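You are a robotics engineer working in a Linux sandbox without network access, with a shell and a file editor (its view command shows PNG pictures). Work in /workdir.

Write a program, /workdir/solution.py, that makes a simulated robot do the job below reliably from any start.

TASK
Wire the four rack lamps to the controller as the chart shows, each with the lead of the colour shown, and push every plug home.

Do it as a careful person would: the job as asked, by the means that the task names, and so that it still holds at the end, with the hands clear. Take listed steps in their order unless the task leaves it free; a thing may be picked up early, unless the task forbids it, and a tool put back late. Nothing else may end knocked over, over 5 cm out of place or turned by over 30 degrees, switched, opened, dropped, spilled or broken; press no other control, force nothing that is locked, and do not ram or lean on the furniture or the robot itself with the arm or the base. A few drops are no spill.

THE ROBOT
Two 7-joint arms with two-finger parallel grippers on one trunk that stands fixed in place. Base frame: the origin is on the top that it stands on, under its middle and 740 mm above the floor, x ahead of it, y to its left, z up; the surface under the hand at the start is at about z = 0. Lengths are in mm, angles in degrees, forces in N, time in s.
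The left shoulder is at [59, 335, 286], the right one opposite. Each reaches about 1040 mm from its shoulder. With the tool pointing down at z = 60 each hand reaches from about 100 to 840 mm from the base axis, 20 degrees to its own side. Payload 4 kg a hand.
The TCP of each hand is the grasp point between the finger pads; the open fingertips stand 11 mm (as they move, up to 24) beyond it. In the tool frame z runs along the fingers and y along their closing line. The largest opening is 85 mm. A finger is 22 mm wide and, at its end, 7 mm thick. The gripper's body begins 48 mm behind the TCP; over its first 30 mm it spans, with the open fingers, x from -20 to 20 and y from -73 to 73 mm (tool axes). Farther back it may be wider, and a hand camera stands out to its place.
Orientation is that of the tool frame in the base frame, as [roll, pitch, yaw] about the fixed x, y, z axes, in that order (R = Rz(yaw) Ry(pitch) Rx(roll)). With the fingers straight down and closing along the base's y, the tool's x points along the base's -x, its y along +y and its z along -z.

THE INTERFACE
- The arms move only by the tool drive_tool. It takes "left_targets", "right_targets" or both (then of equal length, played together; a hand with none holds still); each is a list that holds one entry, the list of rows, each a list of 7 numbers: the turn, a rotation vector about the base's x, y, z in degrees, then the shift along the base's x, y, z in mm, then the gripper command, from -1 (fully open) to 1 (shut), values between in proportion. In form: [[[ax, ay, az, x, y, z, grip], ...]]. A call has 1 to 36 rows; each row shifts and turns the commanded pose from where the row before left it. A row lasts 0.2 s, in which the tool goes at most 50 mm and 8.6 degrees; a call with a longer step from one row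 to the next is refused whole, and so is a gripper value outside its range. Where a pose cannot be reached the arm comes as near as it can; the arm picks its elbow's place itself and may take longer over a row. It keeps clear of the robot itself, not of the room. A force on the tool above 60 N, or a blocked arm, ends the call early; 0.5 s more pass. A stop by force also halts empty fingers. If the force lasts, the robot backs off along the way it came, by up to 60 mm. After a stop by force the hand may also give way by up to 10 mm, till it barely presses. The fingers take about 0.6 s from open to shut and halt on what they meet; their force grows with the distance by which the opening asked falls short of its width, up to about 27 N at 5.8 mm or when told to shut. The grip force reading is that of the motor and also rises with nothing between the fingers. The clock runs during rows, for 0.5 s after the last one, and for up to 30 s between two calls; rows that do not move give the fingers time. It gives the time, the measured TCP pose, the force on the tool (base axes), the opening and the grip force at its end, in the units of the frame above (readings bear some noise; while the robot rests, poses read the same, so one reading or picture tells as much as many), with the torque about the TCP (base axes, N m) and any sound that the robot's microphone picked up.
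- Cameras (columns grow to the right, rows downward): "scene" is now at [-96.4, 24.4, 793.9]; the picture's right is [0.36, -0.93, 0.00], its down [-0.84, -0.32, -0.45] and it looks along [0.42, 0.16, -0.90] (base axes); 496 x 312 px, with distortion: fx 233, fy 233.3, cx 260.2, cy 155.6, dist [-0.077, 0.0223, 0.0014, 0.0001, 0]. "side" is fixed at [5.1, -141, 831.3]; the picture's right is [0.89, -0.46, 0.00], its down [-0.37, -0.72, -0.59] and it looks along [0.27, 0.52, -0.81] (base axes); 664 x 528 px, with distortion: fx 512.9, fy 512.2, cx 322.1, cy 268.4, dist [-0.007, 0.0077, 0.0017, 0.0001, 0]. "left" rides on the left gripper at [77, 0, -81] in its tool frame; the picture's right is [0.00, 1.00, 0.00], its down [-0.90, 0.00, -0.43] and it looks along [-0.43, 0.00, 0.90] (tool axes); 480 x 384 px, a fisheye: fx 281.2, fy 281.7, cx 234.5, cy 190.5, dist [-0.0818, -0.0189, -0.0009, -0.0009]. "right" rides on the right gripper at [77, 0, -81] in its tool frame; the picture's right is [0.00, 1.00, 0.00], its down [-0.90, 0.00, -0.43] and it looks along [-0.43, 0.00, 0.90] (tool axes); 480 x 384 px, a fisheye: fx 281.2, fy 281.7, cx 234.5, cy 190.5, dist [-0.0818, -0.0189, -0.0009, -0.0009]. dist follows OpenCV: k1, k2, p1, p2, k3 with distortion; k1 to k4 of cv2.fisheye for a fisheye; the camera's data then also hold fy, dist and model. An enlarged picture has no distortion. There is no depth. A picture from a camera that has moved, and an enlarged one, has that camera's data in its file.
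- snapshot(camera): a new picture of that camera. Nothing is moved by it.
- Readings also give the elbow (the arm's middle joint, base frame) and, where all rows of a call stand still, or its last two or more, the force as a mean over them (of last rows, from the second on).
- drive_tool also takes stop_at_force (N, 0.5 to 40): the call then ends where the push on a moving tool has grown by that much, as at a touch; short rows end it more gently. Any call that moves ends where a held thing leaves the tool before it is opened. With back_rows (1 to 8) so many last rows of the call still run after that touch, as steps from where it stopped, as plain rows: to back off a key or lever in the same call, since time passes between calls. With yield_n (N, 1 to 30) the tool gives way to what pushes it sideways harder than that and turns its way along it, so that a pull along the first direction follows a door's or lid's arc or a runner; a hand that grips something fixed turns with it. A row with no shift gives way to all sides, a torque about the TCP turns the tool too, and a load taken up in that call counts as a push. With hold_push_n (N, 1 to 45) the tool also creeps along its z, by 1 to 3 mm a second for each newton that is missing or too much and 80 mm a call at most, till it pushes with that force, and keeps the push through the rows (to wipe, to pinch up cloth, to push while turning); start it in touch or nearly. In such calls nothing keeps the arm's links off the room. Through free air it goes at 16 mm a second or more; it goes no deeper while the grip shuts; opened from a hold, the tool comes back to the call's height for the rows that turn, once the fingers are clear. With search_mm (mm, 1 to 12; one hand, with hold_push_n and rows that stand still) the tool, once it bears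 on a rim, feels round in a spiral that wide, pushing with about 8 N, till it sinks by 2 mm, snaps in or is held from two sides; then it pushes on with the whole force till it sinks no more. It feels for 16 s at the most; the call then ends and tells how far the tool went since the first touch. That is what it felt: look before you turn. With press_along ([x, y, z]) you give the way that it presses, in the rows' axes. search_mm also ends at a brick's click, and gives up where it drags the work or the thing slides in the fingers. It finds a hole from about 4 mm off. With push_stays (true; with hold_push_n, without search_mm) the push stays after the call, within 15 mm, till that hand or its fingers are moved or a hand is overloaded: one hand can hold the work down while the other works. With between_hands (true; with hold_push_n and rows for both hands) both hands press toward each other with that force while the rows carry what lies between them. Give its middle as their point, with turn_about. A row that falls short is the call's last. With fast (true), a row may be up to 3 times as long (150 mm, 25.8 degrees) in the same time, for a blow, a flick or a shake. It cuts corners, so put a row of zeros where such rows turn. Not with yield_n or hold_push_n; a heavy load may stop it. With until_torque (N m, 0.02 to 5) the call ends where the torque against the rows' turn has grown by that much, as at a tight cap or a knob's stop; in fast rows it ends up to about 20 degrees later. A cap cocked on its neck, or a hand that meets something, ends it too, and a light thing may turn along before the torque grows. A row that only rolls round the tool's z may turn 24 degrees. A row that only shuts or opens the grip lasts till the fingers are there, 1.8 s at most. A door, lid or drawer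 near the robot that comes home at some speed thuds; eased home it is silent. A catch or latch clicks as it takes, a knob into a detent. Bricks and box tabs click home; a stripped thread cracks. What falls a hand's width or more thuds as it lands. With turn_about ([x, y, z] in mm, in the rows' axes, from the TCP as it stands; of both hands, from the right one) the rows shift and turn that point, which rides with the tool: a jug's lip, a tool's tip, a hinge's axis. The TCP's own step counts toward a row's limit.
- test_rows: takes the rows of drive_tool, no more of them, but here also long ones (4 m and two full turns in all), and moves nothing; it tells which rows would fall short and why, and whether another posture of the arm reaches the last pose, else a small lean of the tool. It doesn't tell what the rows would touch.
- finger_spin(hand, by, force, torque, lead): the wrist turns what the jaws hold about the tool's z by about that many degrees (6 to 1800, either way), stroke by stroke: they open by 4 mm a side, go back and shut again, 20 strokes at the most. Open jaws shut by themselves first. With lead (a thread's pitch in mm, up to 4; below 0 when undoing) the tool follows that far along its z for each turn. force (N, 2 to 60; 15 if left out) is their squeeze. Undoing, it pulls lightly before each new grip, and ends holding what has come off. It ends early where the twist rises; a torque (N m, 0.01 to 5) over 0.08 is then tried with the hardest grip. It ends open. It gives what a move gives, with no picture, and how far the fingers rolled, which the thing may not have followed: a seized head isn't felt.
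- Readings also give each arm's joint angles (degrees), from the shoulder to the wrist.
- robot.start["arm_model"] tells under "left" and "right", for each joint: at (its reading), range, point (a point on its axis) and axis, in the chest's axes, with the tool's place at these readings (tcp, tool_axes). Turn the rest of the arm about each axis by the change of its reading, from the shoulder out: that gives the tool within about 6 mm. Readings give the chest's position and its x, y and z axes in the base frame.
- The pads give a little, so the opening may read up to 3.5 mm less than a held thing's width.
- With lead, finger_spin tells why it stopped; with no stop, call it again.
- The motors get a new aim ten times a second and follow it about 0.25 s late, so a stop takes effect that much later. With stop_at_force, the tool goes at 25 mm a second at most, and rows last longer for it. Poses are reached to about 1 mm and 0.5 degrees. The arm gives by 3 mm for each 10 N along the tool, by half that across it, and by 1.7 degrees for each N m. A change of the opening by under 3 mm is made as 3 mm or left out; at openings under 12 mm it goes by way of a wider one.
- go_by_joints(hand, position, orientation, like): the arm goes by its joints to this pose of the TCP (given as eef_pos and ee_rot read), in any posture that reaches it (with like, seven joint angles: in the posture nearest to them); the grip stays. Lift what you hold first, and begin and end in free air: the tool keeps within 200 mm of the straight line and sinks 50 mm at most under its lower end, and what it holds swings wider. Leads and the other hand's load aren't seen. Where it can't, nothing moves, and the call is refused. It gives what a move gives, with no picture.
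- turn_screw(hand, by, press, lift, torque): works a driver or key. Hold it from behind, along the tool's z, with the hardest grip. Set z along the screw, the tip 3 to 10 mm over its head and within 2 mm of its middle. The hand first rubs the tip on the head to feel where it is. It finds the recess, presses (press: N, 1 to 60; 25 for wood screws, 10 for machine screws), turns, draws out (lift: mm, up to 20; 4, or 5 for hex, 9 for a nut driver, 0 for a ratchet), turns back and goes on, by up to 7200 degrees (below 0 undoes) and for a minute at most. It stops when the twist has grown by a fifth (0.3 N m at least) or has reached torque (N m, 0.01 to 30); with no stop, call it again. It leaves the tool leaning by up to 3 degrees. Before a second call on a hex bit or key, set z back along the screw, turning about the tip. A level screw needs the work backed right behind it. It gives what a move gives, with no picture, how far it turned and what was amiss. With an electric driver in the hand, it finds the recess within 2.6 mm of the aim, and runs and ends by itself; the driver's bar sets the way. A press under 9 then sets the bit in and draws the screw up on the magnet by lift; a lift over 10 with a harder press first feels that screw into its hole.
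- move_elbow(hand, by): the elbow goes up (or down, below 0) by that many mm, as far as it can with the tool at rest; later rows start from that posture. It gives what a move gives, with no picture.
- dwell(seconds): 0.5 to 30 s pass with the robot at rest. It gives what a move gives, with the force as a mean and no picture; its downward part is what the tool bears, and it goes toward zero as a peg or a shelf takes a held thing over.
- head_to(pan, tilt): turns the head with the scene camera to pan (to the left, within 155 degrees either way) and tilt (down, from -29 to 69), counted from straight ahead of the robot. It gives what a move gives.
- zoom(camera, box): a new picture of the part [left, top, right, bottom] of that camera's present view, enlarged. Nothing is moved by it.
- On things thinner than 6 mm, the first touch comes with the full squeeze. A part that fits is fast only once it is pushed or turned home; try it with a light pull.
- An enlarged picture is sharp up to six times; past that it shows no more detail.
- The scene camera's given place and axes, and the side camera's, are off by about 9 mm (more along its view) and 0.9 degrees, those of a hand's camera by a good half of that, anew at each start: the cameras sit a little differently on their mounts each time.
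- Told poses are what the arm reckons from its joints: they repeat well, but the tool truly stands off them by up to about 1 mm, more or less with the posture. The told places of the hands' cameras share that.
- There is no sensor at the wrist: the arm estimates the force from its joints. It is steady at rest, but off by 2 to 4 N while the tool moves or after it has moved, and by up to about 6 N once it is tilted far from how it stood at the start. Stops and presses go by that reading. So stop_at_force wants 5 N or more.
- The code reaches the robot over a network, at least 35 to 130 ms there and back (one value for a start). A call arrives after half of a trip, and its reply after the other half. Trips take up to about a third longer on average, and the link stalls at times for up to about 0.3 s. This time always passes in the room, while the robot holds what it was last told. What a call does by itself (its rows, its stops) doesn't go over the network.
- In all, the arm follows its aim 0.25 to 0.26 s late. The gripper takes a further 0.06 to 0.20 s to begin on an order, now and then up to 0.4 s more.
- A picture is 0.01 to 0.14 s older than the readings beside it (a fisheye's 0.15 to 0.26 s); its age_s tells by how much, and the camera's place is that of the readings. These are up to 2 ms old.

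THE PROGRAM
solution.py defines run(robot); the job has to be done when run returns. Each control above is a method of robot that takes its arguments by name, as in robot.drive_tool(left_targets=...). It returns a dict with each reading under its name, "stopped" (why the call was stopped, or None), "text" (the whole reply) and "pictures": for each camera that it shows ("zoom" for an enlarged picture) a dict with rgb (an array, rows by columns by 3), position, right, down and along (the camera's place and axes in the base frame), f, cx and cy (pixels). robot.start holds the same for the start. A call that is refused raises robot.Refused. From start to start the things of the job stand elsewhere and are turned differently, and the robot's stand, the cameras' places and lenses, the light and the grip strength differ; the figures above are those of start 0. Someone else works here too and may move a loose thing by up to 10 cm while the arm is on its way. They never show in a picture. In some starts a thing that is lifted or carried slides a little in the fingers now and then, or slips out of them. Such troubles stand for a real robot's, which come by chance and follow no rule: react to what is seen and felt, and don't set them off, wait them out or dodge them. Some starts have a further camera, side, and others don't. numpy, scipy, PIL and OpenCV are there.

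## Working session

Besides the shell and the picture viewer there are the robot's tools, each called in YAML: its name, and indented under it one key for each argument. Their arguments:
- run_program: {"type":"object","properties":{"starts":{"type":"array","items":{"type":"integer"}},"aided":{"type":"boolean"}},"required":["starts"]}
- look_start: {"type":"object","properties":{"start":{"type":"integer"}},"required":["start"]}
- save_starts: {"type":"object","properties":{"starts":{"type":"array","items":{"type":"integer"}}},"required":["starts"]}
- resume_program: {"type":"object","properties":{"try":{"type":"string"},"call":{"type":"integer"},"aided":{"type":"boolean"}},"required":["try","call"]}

Start 0 reads:
clock: 0.0
left_eef_pos: [380.7, 519.5, 365.8]
left_ee_rot: [-180.0, -0.1, 179.9]
left_force: [0.0, 0.0, 0.0]
left_wrist_torque: [0.0, 0.0, 0.0]
left_finger_gap: 85.1
left_finger_force: 0.0
left_joint angles: [-9.2, 8.1, 25.7, 87.5, -3.5, 85.2, -145.0]
left_elbow: [119.9, 346.0, 701.9]
right_eef_pos: [373.0, 49.1, 321.3]
right_ee_rot: [179.9, -0.1, 179.9]
right_force: [0.0, 0.0, 0.0]
right_wrist_torque: [0.0, 0.0, 0.0]
right_finger_gap: 85.1
right_finger_force: 0.0
right_joint angles: [52.4, 25.1, 3.6, 71.5, -1.6, 83.4, 130.9]
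right_elbow: [173.1, -191.1, 667.0]
chest position: [-0.0, 0.0, 285.7]
chest axes: [[1.0, 0.0, 0.0], [0.0, 1.0, 0.0], [0.0, 0.0, 1.0]]
head pan, tilt: [21.0, 63.6]
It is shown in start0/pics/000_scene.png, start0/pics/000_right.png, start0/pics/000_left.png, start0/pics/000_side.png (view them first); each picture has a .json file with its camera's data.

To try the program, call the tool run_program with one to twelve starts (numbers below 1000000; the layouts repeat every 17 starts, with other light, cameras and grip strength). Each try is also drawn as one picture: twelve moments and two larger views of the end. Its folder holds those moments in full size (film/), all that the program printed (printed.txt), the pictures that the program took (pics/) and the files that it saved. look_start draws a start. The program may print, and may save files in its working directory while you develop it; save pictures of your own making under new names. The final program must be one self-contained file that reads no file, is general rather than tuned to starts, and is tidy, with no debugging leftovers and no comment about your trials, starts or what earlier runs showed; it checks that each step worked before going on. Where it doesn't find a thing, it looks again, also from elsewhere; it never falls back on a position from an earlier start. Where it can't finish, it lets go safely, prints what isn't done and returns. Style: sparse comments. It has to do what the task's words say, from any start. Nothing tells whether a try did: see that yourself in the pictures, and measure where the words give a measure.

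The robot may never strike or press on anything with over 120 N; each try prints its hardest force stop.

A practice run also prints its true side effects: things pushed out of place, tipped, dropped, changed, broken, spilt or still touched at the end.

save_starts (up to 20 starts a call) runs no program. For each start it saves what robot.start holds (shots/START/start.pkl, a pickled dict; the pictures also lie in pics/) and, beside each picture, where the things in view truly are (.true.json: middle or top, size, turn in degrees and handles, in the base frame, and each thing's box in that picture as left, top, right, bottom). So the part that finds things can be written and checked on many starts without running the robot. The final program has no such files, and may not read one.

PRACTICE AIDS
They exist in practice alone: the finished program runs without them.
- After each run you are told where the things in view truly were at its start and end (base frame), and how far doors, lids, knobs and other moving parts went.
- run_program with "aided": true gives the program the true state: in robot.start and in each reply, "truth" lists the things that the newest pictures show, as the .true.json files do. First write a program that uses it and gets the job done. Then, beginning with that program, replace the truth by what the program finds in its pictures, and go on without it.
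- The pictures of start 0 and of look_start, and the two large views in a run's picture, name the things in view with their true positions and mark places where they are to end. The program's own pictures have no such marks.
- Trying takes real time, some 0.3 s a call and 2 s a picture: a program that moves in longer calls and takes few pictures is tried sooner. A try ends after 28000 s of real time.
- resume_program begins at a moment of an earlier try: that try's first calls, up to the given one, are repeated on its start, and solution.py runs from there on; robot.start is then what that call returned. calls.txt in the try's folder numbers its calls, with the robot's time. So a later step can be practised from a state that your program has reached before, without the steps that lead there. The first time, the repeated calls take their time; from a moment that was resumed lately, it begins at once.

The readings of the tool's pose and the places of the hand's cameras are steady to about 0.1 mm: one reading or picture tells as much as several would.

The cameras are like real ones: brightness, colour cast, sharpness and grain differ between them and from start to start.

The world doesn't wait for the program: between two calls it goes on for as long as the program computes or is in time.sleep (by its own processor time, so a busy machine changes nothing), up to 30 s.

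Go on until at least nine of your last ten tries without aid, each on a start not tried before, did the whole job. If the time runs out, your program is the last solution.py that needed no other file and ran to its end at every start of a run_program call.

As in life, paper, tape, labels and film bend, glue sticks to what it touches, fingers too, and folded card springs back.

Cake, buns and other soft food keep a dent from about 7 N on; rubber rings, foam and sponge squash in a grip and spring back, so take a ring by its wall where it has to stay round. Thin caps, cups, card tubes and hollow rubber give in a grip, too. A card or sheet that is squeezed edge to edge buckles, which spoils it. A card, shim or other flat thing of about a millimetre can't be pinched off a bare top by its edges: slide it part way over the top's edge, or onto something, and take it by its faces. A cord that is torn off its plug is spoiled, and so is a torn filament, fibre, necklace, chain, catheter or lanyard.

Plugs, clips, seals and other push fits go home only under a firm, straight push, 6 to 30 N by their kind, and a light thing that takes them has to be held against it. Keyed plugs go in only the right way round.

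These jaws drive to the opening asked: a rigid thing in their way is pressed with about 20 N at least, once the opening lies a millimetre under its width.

```bash
cd /workdir; ls -laR . | head -60; cat start0/pics/*.json | head -200; nproc; free -g; python3 -V
```

```text
.:
total 16
drwxr-xr-x  4 agent agent 4096 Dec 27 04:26 .
drwxr-xr-x 22 root  root  4096 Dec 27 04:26 ..
drwxr-xr-x  2 agent agent 4096 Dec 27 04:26 pics
drwxr-xr-x  3 agent agent 4096 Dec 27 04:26 start0

./pics:
total 8
drwxr-xr-x 2 agent agent 4096 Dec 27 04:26 .
drwxr-xr-x 4 agent agent 4096 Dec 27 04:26 ..

./start0:
total 12
drwxr-xr-x 3 agent agent 4096 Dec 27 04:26 .
drwxr-xr-x 4 agent agent 4096 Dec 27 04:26 ..
drwxr-xr-x 2 agent agent 4096 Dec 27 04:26 pics

./start0/pics:
total 1316
drwxr-xr-x 2 agent agent   4096 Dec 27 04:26 .
drwxr-xr-x 3 agent agent   4096 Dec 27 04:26 ..
-rw-r--r-- 1 agent agent    271 Jan  1  1970 000_left.json
-rw-r--r-- 1 agent agent 304824 Jan  1  1970 000_left.png
-rw-r--r-- 1 agent agent    270 Jan  1  1970 000_right.json
-rw-r--r-- 1 agent agent 278935 Jan  1  1970 000_right.png
-rw-r--r-- 1 agent agent    271 Jan  1  1970 000_scene.json
-rw-r--r-- 1 agent agent 252353 Jan  1  1970 000_scene.png
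-rw-r--r-- 1 agent agent    271 Jan  1  1970 000_side.json
-rw-r--r-- 1 agent agent 477810 Jan  1  1970 000_side.png
{"position": [304.3, 520.2, 447.4], "right": [0.0012, 1.0, 0.0008], "down": [0.9033, -0.0014, 0.4291], "along": [0.4291, 0.0002, -0.9033], "f": 281.2, "cx": 234.5, "cy": 190.5, "fy": 281.7, "dist": [-0.0818, -0.0189, -0.0009, -0.0009], "model": "fisheye", "age_s": 0.226}{"position": [296.0, 49.2, 402.4], "right": [0.0013, 1.0, 0.0027], "down": [0.9031, -0.0023, 0.4292], "along": [0.4292, 0.0019, -0.9031], "f": 281.2, "cx": 234.5, "cy": 190.5, "fy": 281.7, "dist": [-0.0818, -0.0189, -0.0009, -0.0009], "model": "fisheye", "age_s": 0.187}{"position": [-96.4, 24.4, 793.9], "right": [0.3582, -0.9336, 0.0], "down": [-0.8361, -0.3208, -0.4451], "along": [0.4156, 0.1594, -0.8955], "f": 233.0, "cx": 260.2, "cy": 155.6, "fy": 233.3, "dist": [-0.077, 0.0223, 0.0014, 0.0001, 0], "model": "radial", "age_s": 0.045}{"position": [5.1, -141.0, 831.3], "right": [0.8862, -0.4633, 0.0], "down": [-0.3742, -0.7159, -0.5894], "along": [0.2731, 0.5224, -0.8078], "f": 512.9, "cx": 322.1, "cy": 268.4, "fy": 512.2, "dist": [-0.007, 0.0077, 0.0017, 0.0001, 0], "model": "radial", "age_s": 0.029}2
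               total        used        free      shared  buff/cache   available
Mem:               3           0           3           0           0           3
Swap:              0           0           0
Python 3.13.15
```

View /workdir/start0/pics/000_scene.png

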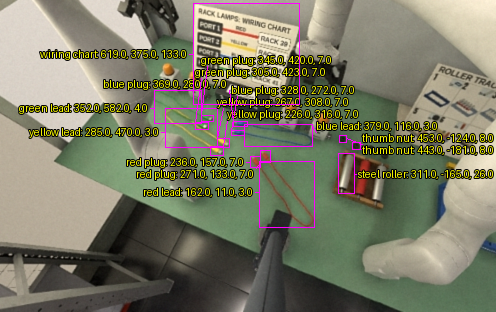

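View /workdir/start0/pics/000_side.png

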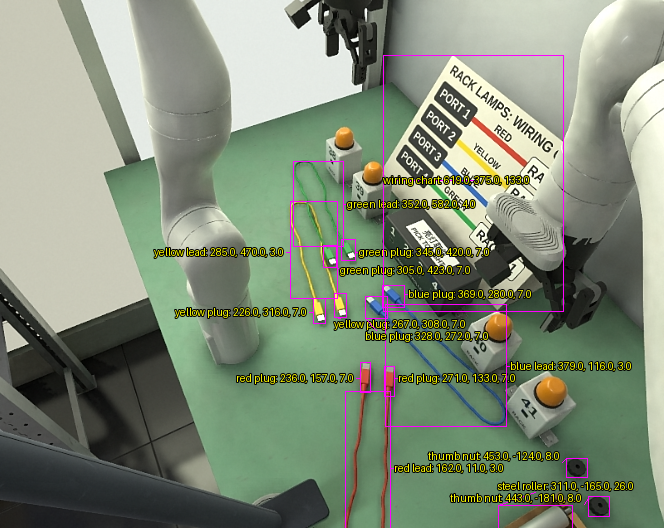

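View /workdir/start0/pics/000_left.png

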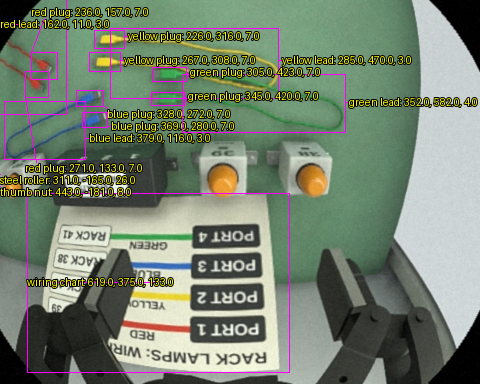

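View /workdir/start0/pics/000_right.png

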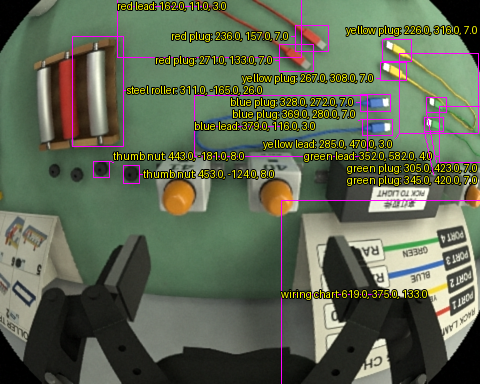

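save_starts:
  starts: [0,1,2,3,4,5,6,7,8,9,10,11,12,13,14,15,16]

```text
shots/0: start.pkl, pics/000_scene.true.json, pics/000_right.true.json, pics/000_left.true.json, pics/000_side.true.json
shots/1: start.pkl, pics/000_scene.true.json, pics/000_right.true.json, pics/000_left.true.json, pics/000_side.true.json
shots/2: start.pkl, pics/000_scene.true.json, pics/000_right.true.json, pics/000_left.true.json, pics/000_side.true.json
shots/3: start.pkl, pics/000_scene.true.json, pics/000_right.true.json, pics/000_left.true.json, pics/000_side.true.json
shots/4: start.pkl, pics/000_scene.true.json, pics/000_right.true.json, pics/000_left.true.json, pics/000_side.true.json
shots/5: start.pkl, pics/000_scene.true.json, pics/000_right.true.json, pics/000_left.true.json, pics/000_side.true.json
shots/6: start.pkl, pics/000_scene.true.json, pics/000_right.true.json, pics/000_left.true.json, pics/000_side.true.json
shots/7: start.pkl, pics/000_scene.true.json, pics/000_right.true.json, pics/000_left.true.json, pics/000_side.true.json
shots/8: start.pkl, pics/000_scene.true.json, pics/000_right.true.json, pics/000_left.true.json, pics/000_side.true.json
shots/9: start.pkl, pics/000_scene.true.json, pics/000_right.true.json, pics/000_left.true.json, pics/000_side.true.json
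shots/10: start.pkl, pics/000_scene.true.json, pics/000_right.true.json, pics/000_left.true.json, pics/000_side.true.json
shots/11: start.pkl, pics/000_scene.true.json, pics/000_right.true.json, pics/000_left.true.json, pics/000_side.true.json
shots/12: start.pkl, pics/000_scene.true.json, pics/000_right.true.json, pics/000_left.true.json, pics/000_side.true.json
shots/13: start.pkl, pics/000_scene.true.json, pics/000_right.true.json, pics/000_left.true.json, pics/000_side.true.json
shots/14: start.pkl, pics/000_scene.true.json, pics/000_right.true.json, pics/000_left.true.json, pics/000_side.true.json
shots/15: start.pkl, pics/000_scene.true.json, pics/000_right.true.json, pics/000_left.true.json, pics/000_side.true.json
shots/16: start.pkl, pics/000_scene.true.json, pics/000_right.true.json, pics/000_left.true.json, pics/000_side.true.json
```

```bash
cd /workdir; ls -R shots | head -40; ls pics | head; cat shots/0/pics/*side*.true.json; pip list 2>/dev/null; fc-list | head -30
```

```text
shots:
0
1
10
11
12
13
14
15
16
2
3
4
5
6
7
8
9

shots/0:
pics
start.pkl

shots/0/pics:
000_left.json
000_left.png
000_left.true.json
000_right.json
000_right.png
000_right.true.json
000_scene.json
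000_scene.png
000_scene.true.json
000_side.json
000_side.png
000_side.true.json

shots/1:
pics
start.pkl
{"time_s": 0.0, "things": [{"name": "red lead", "centre": [162.0, 11.0, 3.0], "corners": [[222.0, 137.0, 7.0], [81.0, -82.0, 2.0], [109.0, -101.0, 2.0], [257.0, 113.0, 7.0]], "top_z": 7.0, "box": [345, 391, 390, 541]}, {"name": "red plug", "centre": [236.0, 157.0, 7.0], "size": [15.0, 14.0, 53.0], "yaw": -35.0, "tilt": 90, "foot_top_z": [0.0, 14.0], "box": [360, 362, 370, 392]}, {"name": "red plug", "centre": [271.0, 133.0, 7.0], "size": [15.0, 14.0, 53.0], "yaw": -35.0, "tilt": 90, "foot_top_z": [0.0, 14.0], "box": [384, 366, 394, 396]}, {"name": "yellow lead", "centre": [285.0, 470.0, 3.0], "corners": [[302.0, 593.0, 2.0], [231.0, 340.0, 7.0], [272.0, 332.0, 7.0], [330.0, 581.0, 2.0]], "top_z": 7.0, "box": [290, 201, 337, 298]}, {"name": "yellow plug", "centre": [226.0, 316.0, 7.0], "size": [15.0, 14.0, 53.0], "yaw": 168.0, "tilt": 90, "foot_top_z": [0.0, 14.0], "box": [313, 298, 325, 323]}, {"name": "yellow plug", "centre": [267.0, 308.0, 7.0], "size": [15.0, 14.0, 53.0], "yaw": 167.0, "tilt": 90, "foot_top_z": [0.0, 14.0], "box": [334, 293, 346, 317]}, {"name": "blue lead", "centre": [379.0, 116.0, 3.0], "corners": [[373.0, 256.0, 7.0], [332.0, 248.0, 7.0], [387.0, -10.0, 2.0], [415.0, -1.0, 2.0]], "top_z": 7.0, "box": [385, 304, 506, 426]}, {"name": "blue plug", "centre": [328.0, 272.0, 7.0], "size": [15.0, 14.0, 53.0], "yaw": 11.0, "tilt": 90, "foot_top_z": [0.0, 14.0], "box": [365, 296, 387, 318]}, {"name": "blue plug", "centre": [369.0, 280.0, 7.0], "size": [15.0, 14.0, 53.0], "yaw": 11.0, "tilt": 90, "foot_top_z": [0.0, 14.0], "box": [382, 285, 404, 307]}, {"name": "green lead", "centre": [352.0, 582.0, 4.0], "corners": [[360.0, 706.0, 2.0], [307.0, 448.0, 7.0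], [347.0, 444.0, 7.0], [396.0, 699.0, 2.0]], "top_z": 7.0, "box": [293, 161, 343, 246]}, {"name": "green plug", "centre": [305.0, 423.0, 7.0], "size": [15.0, 14.0, 53.0], "yaw": 174.0, "tilt": 90, "foot_top_z": [0.0, 14.0], "box": [323, 245, 336, 267]}, {"name": "green plug", "centre": [345.0, 420.0, 7.0], "size": [15.0, 14.0, 53.0], "yaw": 176.0, "tilt": 90, "foot_top_z": [0.0, 14.0], "box": [341, 239, 355, 260]}, {"name": "thumb nut", "centre": [453.0, -124.0, 8.0], "size": [26.0, 26.0, 16.0], "yaw": 0.0, "tilt": 0, "foot_top_z": [0.0, 16.0], "box": [566, 458, 587, 477]}, {"name": "steel roller", "centre": [311.0, -165.0, 26.0], "size": [30.0, 166.0, 30.0], "yaw": -90.0, "tilt": 0, "foot_top_z": [11.0, 41.0], "box": [498, 505, 572, 541]}, {"name": "wiring chart", "centre": [619.0, 375.0, 133.0], "size": [420.0, 193.0, 265.0], "yaw": -88.0, "tilt": 0, "foot_top_z": [0.0, 265.0], "box": [383, 55, 563, 311]}, {"name": "thumb nut", "centre": [443.0, -181.0, 8.0], "size": [26.0, 26.0, 16.0], "yaw": 0.0, "tilt": 0, "foot_top_z": [0.0, 16.0], "box": [588, 496, 609, 516]}]}bash: fc-list: command not found
```

```bash
cd /workdir; mkdir -p v; python3 -c "
import cv2, numpy as np
for g,rng in enumerate([range(0,6),range(6,12),range(12,17)]):
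    ims=[cv2.imread(f'shots/{i}/pics/000_side.png') for i in rng]
    while len(ims)<6: ims.append(np.zeros_like(ims[0]))
    ims=[cv2.resize(i,(664,528)) for i in ims]
    cv2.imwrite(f'v/side{g}.png',np.vstack([np.hstack(ims[:3]),np.hstack(ims[3:])]))
"
```

```text
(no output)
```

View /workdir/v/side0.png

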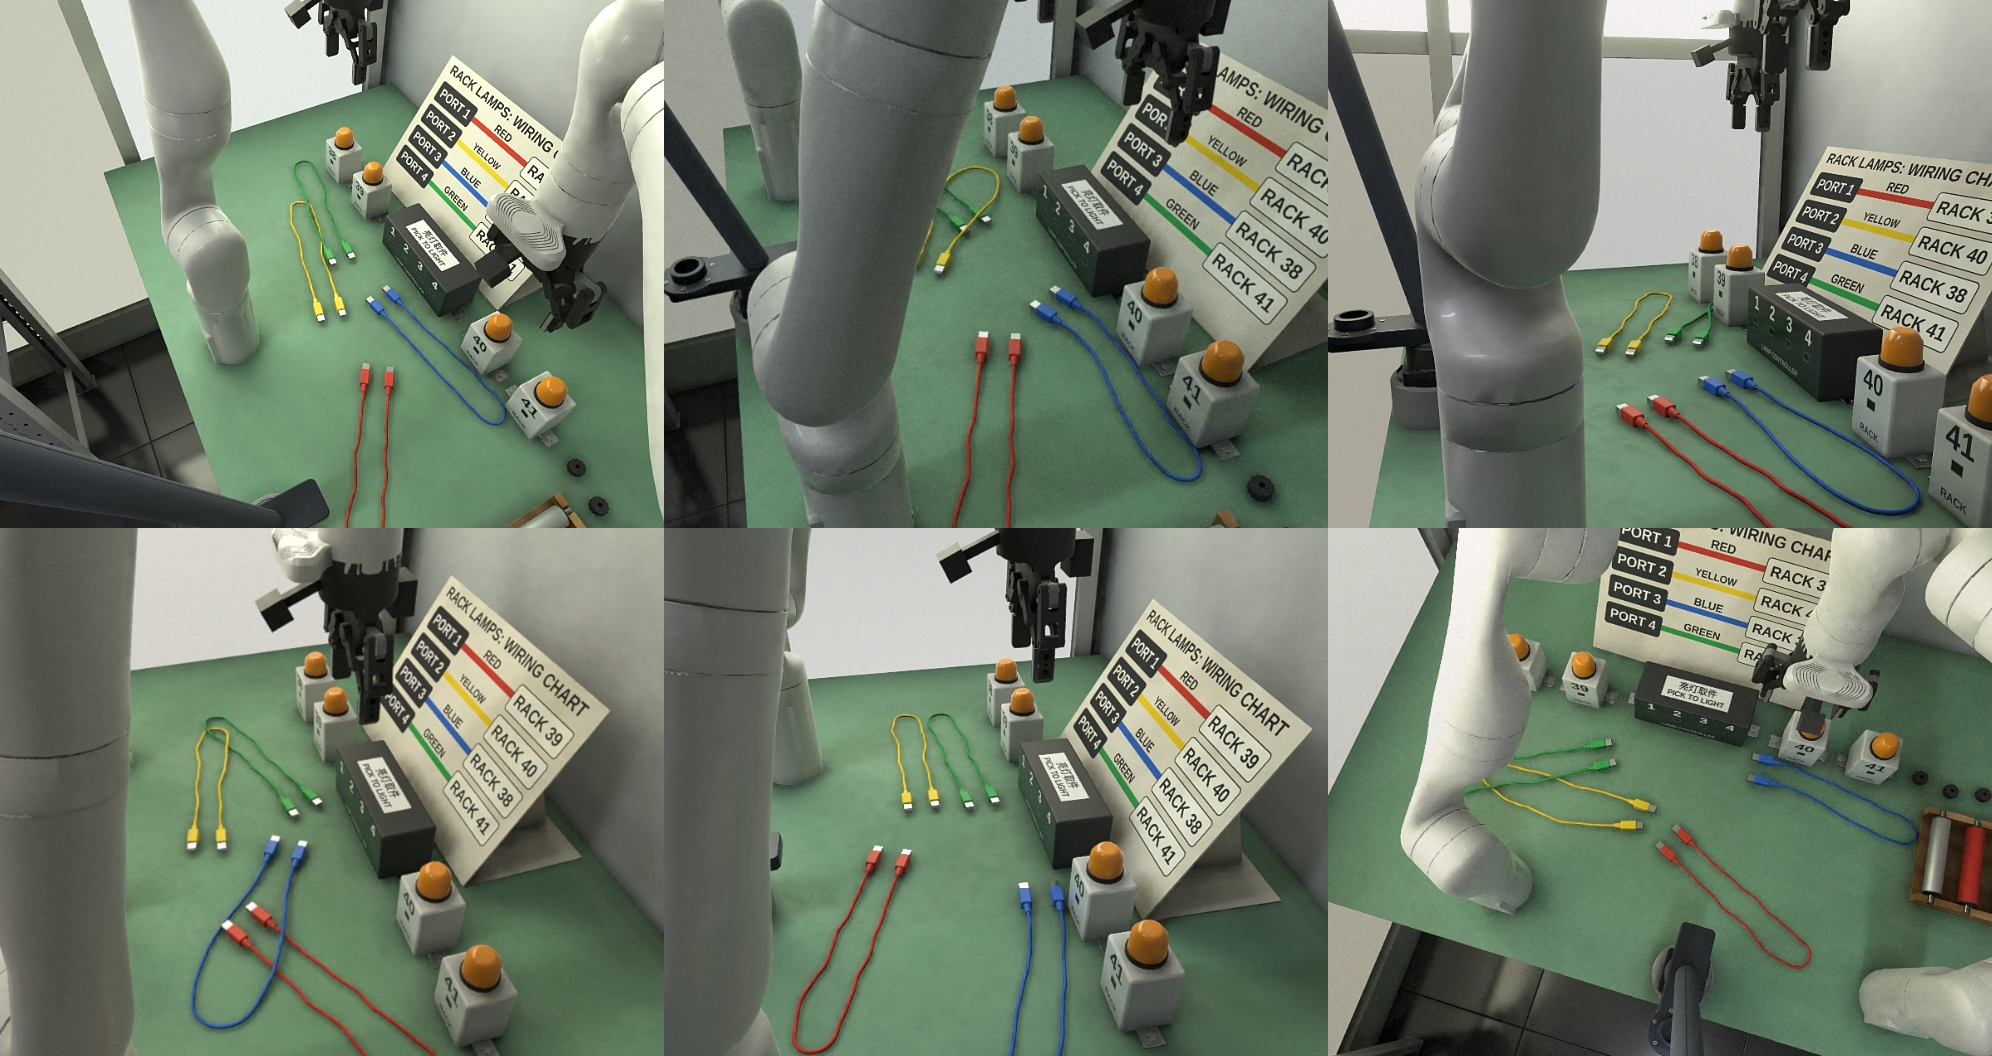

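View /workdir/v/side1.png

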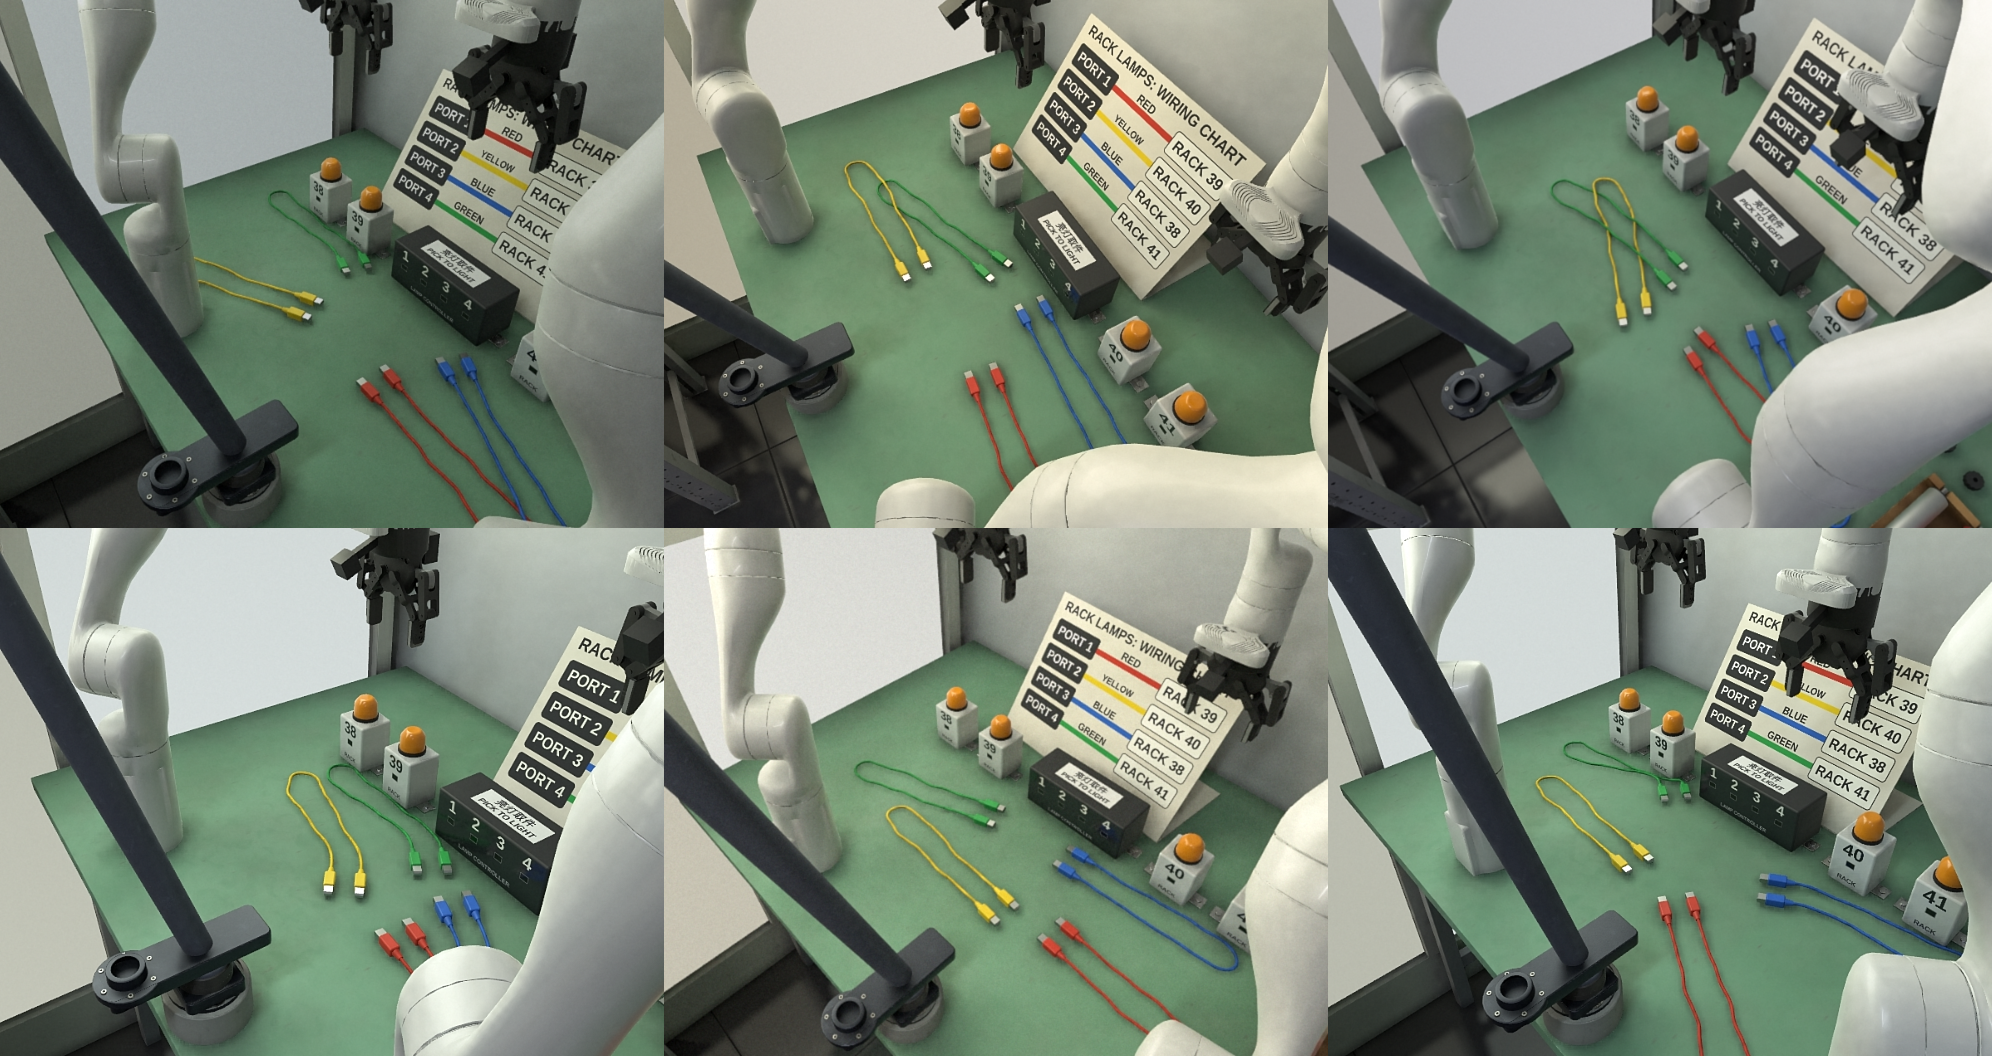

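View /workdir/v/side2.png

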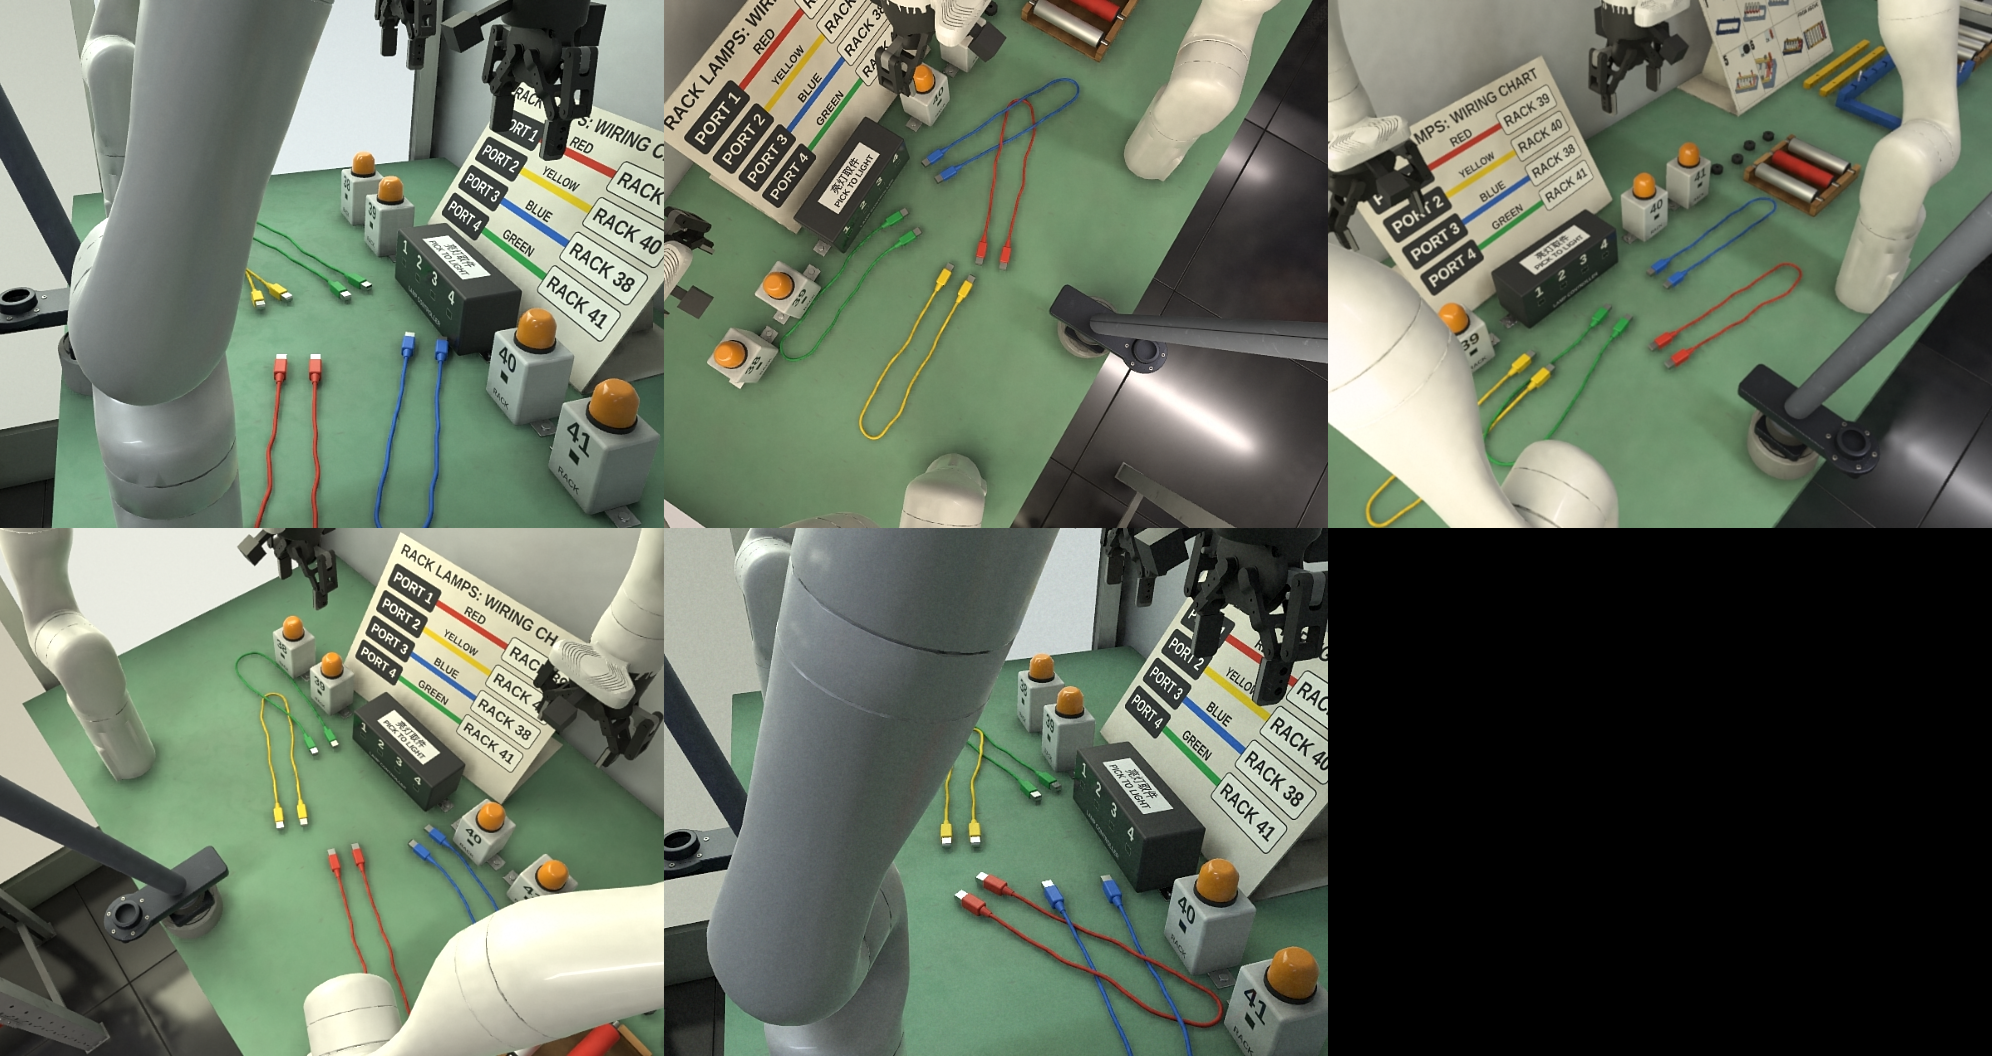

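```bash
cd /workdir; cat > tr.py <<'E'
import json,glob,pickle
def truth(i):
    out={}
    for f in glob.glob(f'shots/{i}/pics/*.true.json'):
        for t in json.load(open(f))['things']:
            out[(t['name'],tuple(t['centre']))]=t
    return list(out.values())
def start(i): return pickle.load(open(f'shots/{i}/start.pkl','rb'))
E
python3 -c "
from tr import *
for i in range(17):
    s=start(i)
    print('---',i,s['left_eef_pos'],s['right_eef_pos'],s['chest position'],s['head pan, tilt'],list(s['pictures']))
    T=sorted(truth(i),key=lambda t:t['name'])
    print('  ','; '.join(f\"{t['name'][:1]}{[int(x) for x in t['centre']]}{int(t['yaw'])}\" for t in T if 'plug' in t['name']))
    print('  ','; '.join(f\"{t['name']}{[int(x) for x in t['centre']]}{int(t['yaw'])}\" for t in T if 'plug' not in t['name'] and 'lead' not in t['name'] and 'nut' not in t['name']))
"
```

```text
--- 0 [380.7, 519.5, 365.8] [373.0, 49.1, 321.3] [-0.0, 0.0, 285.7] [21.0, 63.6] ['scene', 'right', 'left', 'side']
   b[328, 272, 7]11; b[369, 280, 7]11; g[305, 423, 7]174; g[345, 420, 7]176; r[236, 157, 7]-35; r[271, 133, 7]-35; y[226, 316, 7]168; y[267, 308, 7]167
   steel roller[311, -165, 26]-90; wiring chart[619, 375, 133]-88
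--- 1 [426.4, 172.2, 320.8] [439.1, -136.4, 299.3] [0.0, 0.1, 285.8] [-4.7, 61.5] ['scene', 'right', 'left', 'side']
   b[346, -110, 7]26; b[384, -92, 7]26; g[293, 122, 7]-163; g[334, 134, 7]-163; r[244, -142, 7]-24; r[283, -159, 7]-24; y[210, 61, 7]146; y[245, 38, 7]146
   steel roller[311, -465, 26]-90; wiring chart[619, -67, 133]-85
--- 2 [479.1, 255.4, 305.4] [356.0, -121.1, 380.0] [0.0, 0.0, 285.9] [4.6, 60.3] ['scene', 'right', 'left', 'side']
   b[316, -37, 7]15; b[356, -26, 7]15; g[325, 149, 7]144; g[359, 124, 7]144; r[202, -87, 7]18; r[242, -74, 7]18; y[218, 131, 7]152; y[255, 111, 7]152
   wiring chart[609, 75, 133]-83
--- 3 [527.3, 388.3, 296.3] [371.6, -58.2, 326.4] [0.0, -0.0, 285.9] [16.8, 58.9] ['scene', 'right', 'left', 'side']
   b[289, 45, 7]-30; b[325, 24, 7]-30; g[335, 129, 7]-169; g[375, 143, 7]-162; r[213, -92, 7]30; r[250, -71, 7]30; y[182, 100, 7]168; y[222, 88, 7]173
   wiring chart[620, 117, 133]-89
--- 4 [451.8, 435.8, 308.0] [376.1, -2.3, 326.6] [-0.1, -0.0, 285.9] [23.2, 68.8] ['scene', 'right', 'left', 'side']
   b[370, -49, 7]-7; b[411, -54, 7]-7; g[330, 180, 7]-175; g[372, 184, 7]-175; r[179, 65, 7]-21; r[219, 50, 7]-21; y[238, 194, 7]179; y[280, 194, 7]179
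   wiring chart[603, 95, 133]-90
--- 5 [531.2, 418.0, 305.4] [373.7, -43.3, 301.2] [0.1, 0.0, 285.9] [5.6, 61.1] ['scene', 'right', 'left', 'side']
   b[366, -48, 7]3; b[408, -46, 7]3; g[312, 237, 7]-148; g[349, 257, 7]-154; r[189, 79, 7]-27; r[227, 59, 7]-27; y[217, 158, 7]-164; y[259, 146, 7]176
   steel roller[311, -365, 26]-90; wiring chart[632, 118, 133]-93
--- 6 [422.0, 343.0, 357.7] [376.7, -3.0, 373.6] [-0.1, -0.0, 285.7] [14.5, 61.3] ['scene', 'right', 'left', 'side']
   b[344, -10, 7]-16; b[378, -24, 7]-24; g[365, 278, 7]162; g[405, 265, 7]162; r[226, 25, 7]0; r[268, 25, 7]-4; y[227, 220, 7]-152; y[264, 239, 7]-152
   wiring chart[630, 183, 133]-89
--- 7 [427.5, 167.8, 342.6] [515.9, -256.3, 292.9] [0.0, 0.0, 285.8] [0.0, 60.6] ['scene', 'right', 'left', 'side']
   b[348, -56, 7]-4; b[390, -59, 7]-4; g[330, 57, 7]-166; g[371, 69, 7]-159; r[215, -123, 7]-8; r[257, -129, 7]-8; y[205, 128, 7]-179; y[250, 134, 7]176
   steel roller[311, -465, 26]-90; wiring chart[634, 91, 133]-88
--- 8 [433.7, 153.2, 299.9] [435.6, -147.5, 340.2] [0.0, 0.1, 286.0] [-12.1, 62.8] ['scene', 'right', 'left', 'side']
   b[331, -134, 7]-22; b[370, -150, 7]-15; g[280, 39, 7]-175; g[320, 59, 7]-176; r[231, -110, 7]-5; r[269, -92, 7]5; y[184, 27, 7]155; y[229, 21, 7]151
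   wiring chart[640, -23, 133]-88
--- 9 [406.1, 215.1, 295.1] [414.3, -200.3, 343.2] [-0.0, 0.1, 286.0] [-10.7, 68.8] ['scene', 'right', 'left', 'side']
   b[321, -30, 7]-20; b[359, -42, 7]-23; g[351, 68, 7]149; g[388, 46, 7]149; r[227, -38, 7]-4; r[265, -41, 7]-8; y[227, 99, 7]142; y[260, 73, 7]142
   steel roller[311, -465, 26]-90; wiring chart[630, -82, 133]-89
--- 10 [451.9, 301.3, 369.9] [534.9, -94.0, 274.7] [0.1, -0.1, 285.8] [15.8, 66.7] ['scene', 'right', 'left', 'side']
   b[340, -6, 7]6; b[382, -1, 7]6; g[317, 175, 7]-161; g[356, 189, 7]-161; r[213, -82, 7]-1; r[255, -83, 7]-1; y[185, 30, 7]177; y[227, 27, 7]177
   wiring chart[620, 122, 133]-95
--- 11 [438.4, 320.7, 342.3] [374.4, -33.3, 308.5] [-0.1, 0.1, 285.6] [3.9, 65.2] ['scene', 'right', 'left', 'side']
   b[315, -50, 7]34; b[350, -26, 7]34; g[375, 256, 7]146; g[409, 232, 7]146; r[182, 44, 7]-31; r[218, 23, 7]-31; y[197, 164, 7]175; y[238, 160, 7]175
   steel roller[311, -365, 26]-90; wiring chart[617, 135, 133]-93
--- 12 [432.3, 158.2, 322.9] [436.7, -145.7, 302.2] [-0.2, 0.1, 285.8] [-9.8, 61.1] ['scene', 'right', 'left', 'side']
   b[367, -67, 7]-29; b[404, -88, 7]-28; g[326, 89, 7]-167; g[361, 106, 7]-157; r[200, -68, 7]-18; r[240, -80, 7]-18; y[207, 96, 8]-2; y[241, 109, 7]23
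   steel roller[311, -465, 26]-90; wiring chart[611, 6, 133]-88
--- 13 [479.6, 256.1, 300.3] [357.5, -118.9, 369.0] [0.0, -0.1, 285.7] [2.6, 61.3] ['scene', 'right', 'left', 'side']
   b[346, -108, 7]-26; b[383, -122, 7]-21; g[343, 28, 7]155; g[381, 11, 7]155; r[183, -35, 7]20; r[222, -20, 7]20; y[210, 51, 7]-178; y[252, 53, 7]-178
   wiring chart[604, -87, 133]-91
--- 14 [490.8, 233.1, 281.3] [432.3, -157.2, 311.8] [0.1, -0.0, 286.1] [-3.6, 59.7] ['scene', 'right', 'left', 'side']
   b[315, -132, 7]-3; b[357, -135, 7]-3; g[312, 6, 7]-169; g[353, 13, 7]-169; r[201, -11, 7]-10; r[243, -19, 7]-10; y[334, 158, 7]-176; y[376, 161, 7]-176
   steel roller[311, -465, 26]-90; wiring chart[630, 5, 133]-86
--- 15 [401.8, 223.3, 294.9] [491.7, -231.2, 313.8] [0.2, -0.1, 285.8] [-7.3, 62.1] ['scene', 'right', 'left', 'side']
   b[362, -153, 7]7; b[404, -148, 7]7; g[347, 144, 7]166; g[388, 134, 7]166; r[232, -79, 7]-23; r[271, -96, 7]-23; y[209, 51, 7]152; y[246, 31, 7]152
   steel roller[311, -465, 26]-90; wiring chart[613, 48, 133]-84
--- 16 [510.9, 184.9, 278.0] [410.9, -205.7, 348.4] [0.2, -0.1, 285.8] [5.0, 59.3] ['scene', 'right', 'left', 'side']
   b[322, -82, 7]3; b[392, -93, 7]-4; g[366, 139, 7]-168; g[400, 153, 7]-162; r[226, -68, 7]33; r[260, -43, 7]37; y[227, 71, 7]167; y[263, 62, 7]167
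   steel roller[311, -465, 26]-90; wiring chart[630, 59, 133]-90
```

```bash
cd /workdir; cat > solution.py <<'E'
import numpy as np, pickle, time
from scipy.spatial.transform import Rotation as Rot
def pose(r,h): return np.array(r[h+'_eef_pos'],float), Rot.from_euler('xyz',r[h+'_ee_rot'],degrees=True).as_matrix()
def ori(yaw,tilt):
    D=np.diag([-1.,1,-1])
    return Rot.from_euler('z',yaw,degrees=True).as_matrix()@Rot.from_euler('y',-tilt,degrees=True).as_matrix()@D
def run(robot):
    st={'r':robot.start}
    def go(h,p,R,g=-1):
        p0,R0=pose(st['r'],h)
        rv=Rot.from_matrix(R@R0.T).as_rotvec(degrees=True); d=np.array(p)-p0
        n=int(max(np.linalg.norm(d)/35,np.linalg.norm(rv)/7))+1
        t=time.time()
        r=robot.drive_tool(**{h+'_targets':[[[*(rv/n),*(d/n),g]]*n]})
        print(time.time()-t,list(r['pictures']),r['text']); st['r']=r; return r
    out={}
    def zoom(name,c,box):
        t=time.time()
        r=robot.zoom(camera=c,box=box); out[name]=r['pictures']['zoom']
        print('zoom',time.time()-t,r['text'],{k:(v if k!='rgb' else v.shape) for k,v in out[name].items()})
    def snap(name,c):
        t=time.time()
        r=robot.snapshot(camera=c); out[name]=r['pictures'][c]
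        print('snap',time.time()-t,r['text'])
    go('left',[380,320,200],ori(0,25))
    snap('a','left')
    zoom('a1','left',[120,100,360,292])
    go('left',[370,290,90],ori(0,25))
    snap('b','left')
    zoom('b1','left',[120,100,360,292])
    zoom('b2','left',[200,160,280,224])
    go('left',[370,340,90],ori(0,25))
    snap('b3','left')
    go('left',[370,480,90],ori(0,25))
    snap('c','left')
    zoom('c1','left',[120,100,360,292])
    go('left',[246,270,120],ori(0,0))
    go('left',[246,230,60],ori(90,0))
    snap('d','left')
    zoom('d1','left',[120,100,360,292])
    go('left',[246,270,120],ori(0,0))
    go('left',[246,330,60],ori(-90,0))
    snap('e','left')
    zoom('e1','left',[120,100,360,292])
    pickle.dump(out,open('out.pkl','wb'))
E
```

```text
(no output)
```

run_program:
  starts: [0]

```text
start 0: the program ran to its end; ended at 18 s after 20 calls; force stops 0; side effects: none; picture: runs/002_start0/film.png
truly, at the start (base frame, mm): red lead middle [162.0, 11.0, 3.0]; red plug middle [236.0, 157.0, 7.0], turned -35.0 degrees; red plug middle [271.0, 133.0, 7.0], turned -35.0 degrees; yellow lead middle [285.0, 470.0, 3.0]; yellow plug middle [226.0, 316.0, 7.0], turned 168.0 degrees; yellow plug middle [267.0, 308.0, 7.0], turned 167.0 degrees; blue lead middle [379.0, 116.0, 3.0]; blue plug middle [328.0, 272.0, 7.0], turned 11.0 degrees; blue plug middle [369.0, 280.0, 7.0], turned 11.0 degrees; green lead middle [352.0, 582.0, 4.0]; green plug middle [305.0, 423.0, 7.0], turned 174.0 degrees; green plug middle [345.0, 420.0, 7.0], turned 176.0 degrees; thumb nut middle [453.0, -124.0, 8.0], turned 0.0 degrees; steel roller middle [311.0, -165.0, 26.0], turned -90.0 degrees; wiring chart middle [619.0, 375.0, 133.0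], turned -88.0 degrees; thumb nut middle [443.0, -181.0, 8.0], turned 0.0 degrees
truly, at the end (base frame, mm): red lead middle [162.0, 11.0, 3.0]; red plug middle [236.0, 157.0, 7.0], turned -35.0 degrees; red plug middle [271.0, 133.0, 7.0], turned -35.0 degrees; yellow lead middle [285.0, 470.0, 3.0]; yellow plug middle [226.0, 316.0, 7.0], turned 168.0 degrees; yellow plug middle [267.0, 308.0, 7.0], turned 167.0 degrees; blue lead middle [379.0, 116.0, 3.0]; blue plug middle [328.0, 272.0, 7.0], turned 11.0 degrees; blue plug middle [369.0, 280.0, 7.0], turned 11.0 degrees; green lead middle [352.0, 582.0, 4.0]; green plug middle [305.0, 423.0, 7.0], turned 174.0 degrees; green plug middle [345.0, 420.0, 7.0], turned 176.0 degrees; thumb nut middle [453.0, -124.0, 8.0], turned 0.0 degrees; steel roller middle [311.0, -165.0, 26.0], turned -90.0 degrees; wiring chart middle [619.0, 375.0, 133.0], turned -88.0 degrees; thumb nut middle [443.0, -181.0, 8.0], turned 0.0 degrees
[0.0, 0.0, 1.0]]
head pan, tilt: [21.0, 63.6]
snap 1.9113266468048096 taken
zoom 1.2823011875152588 1.72 times; it has an f, cx and cy of its own {'position': array([201.7, 186. , 168.3]), 'right': array([-0.7865,  0.6175,  0.0087]), 'down': array([0.5612, 0.7086, 0.4276]), 'along': array([ 0.2579,  0.3412, -0.9039]), 'f': 484.2, 'cx': 226.5, 'cy': 227.4, 'age_s': 0.246, 'rgb': (480, 480, 3)}
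1.9947459697723389 [] clock: 16.0
left_eef_pos: [245.8, 271.2, 119.8]
left_ee_rot: [-179.8, 0.2, 179.6]
left_force: [-0.3, -0.7, -0.9]
left_wrist_torque: [0.04, -0.24, -0.23]
left_finger_gap: 85.1
left_finger_force: 0.1
left_joint angles: [-98.7, -33.8, -83.3, 144.0, -45.9, 50.6, -129.7]
left_elbow: [85.8, 92.1, 632.0]
right_eef_pos: [373.0, 49.1, 321.2]
right_ee_rot: [179.9, -0.1, 179.9]
right_force: [-0.1, 0.3, 0.1]
right_wrist_torque: [-0.07, 0.01, 0.04]
right_finger_gap: 85.1
right_finger_force: 0.1
right_joint angles: [52.4, 25.1, 3.6, 71.5, -1.6, 83.4, 130.9]
right_elbow: [174.0, -191.0, 667.0]
left joints allow a turn about the tool's z of: [360.0, -90.0]
chest position: [-0.0, 0.0, 285.7]
chest axes: [[1.0, 0.0, 0.0], [0.0, 1.0, 0.0], [0.0, 0.0, 1.0]]
head pan, tilt: [21.0, 63.6]
1.658144474029541 [] clock: 17.6
left_eef_pos: [247.7, 283.3, 108.0]
left_ee_rot: [-180.0, -0.4, 159.1]
left_force: [0.2, 1.3, 0.4]
left_wrist_torque: [-0.26, 0.07, -0.07]
left_finger_gap: 85.1
left_finger_force: 0.0
left_joint angles: [-105.9, -35.8, -86.4, 144.9, -49.3, 50.1, -101.9]
left_elbow: [118.0, 85.0, 622.9]
left hand out of reach, approached as far as the arm can: row 4 (row 4: joint 4 at its end (1 is at the shoulder); short by 8.0 mm and 7.0 degrees)
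right_eef_pos: [373.0, 49.0, 321.2]
right_ee_rot: [179.9, -0.1, 179.9]
right_force: [-0.1, 0.3, -0.1]
right_wrist_torque: [-0.07, 0.01, 0.05]
right_finger_gap: 85.1
right_finger_force: 0.1
right_joint angles: [52.4, 25.1, 3.6, 71.5, -1.6, 83.4, 130.9]
right_elbow: [174.0, -191.0, 667.0]
left joints allow a turn about the tool's z of: [310.0, -90.0]
chest position: [-0.0, 0.0, 285.7]
chest axes: [[1.0, 0.0, 0.0], [0.0, 1.0, 0.0], [0.0, 0.0, 1.0]]
head pan, tilt: [21.0, 63.6]
snap 1.419480562210083 taken
zoom 0.9018466472625732 1.72 times; it has an f, cx and cy of its own {'position': array([177.1, 311.1, 190.3]), 'right': array([3.567e-01, 9.343e-01, 5.000e-04]), 'down': array([ 0.846 , -0.3232,  0.4242]), 'along': array([ 0.3964, -0.1509, -0.9056]), 'f': 484.2, 'cx': 226.5, 'cy': 227.4, 'age_s': 0.248, 'rgb': (480, 480, 3)}
```

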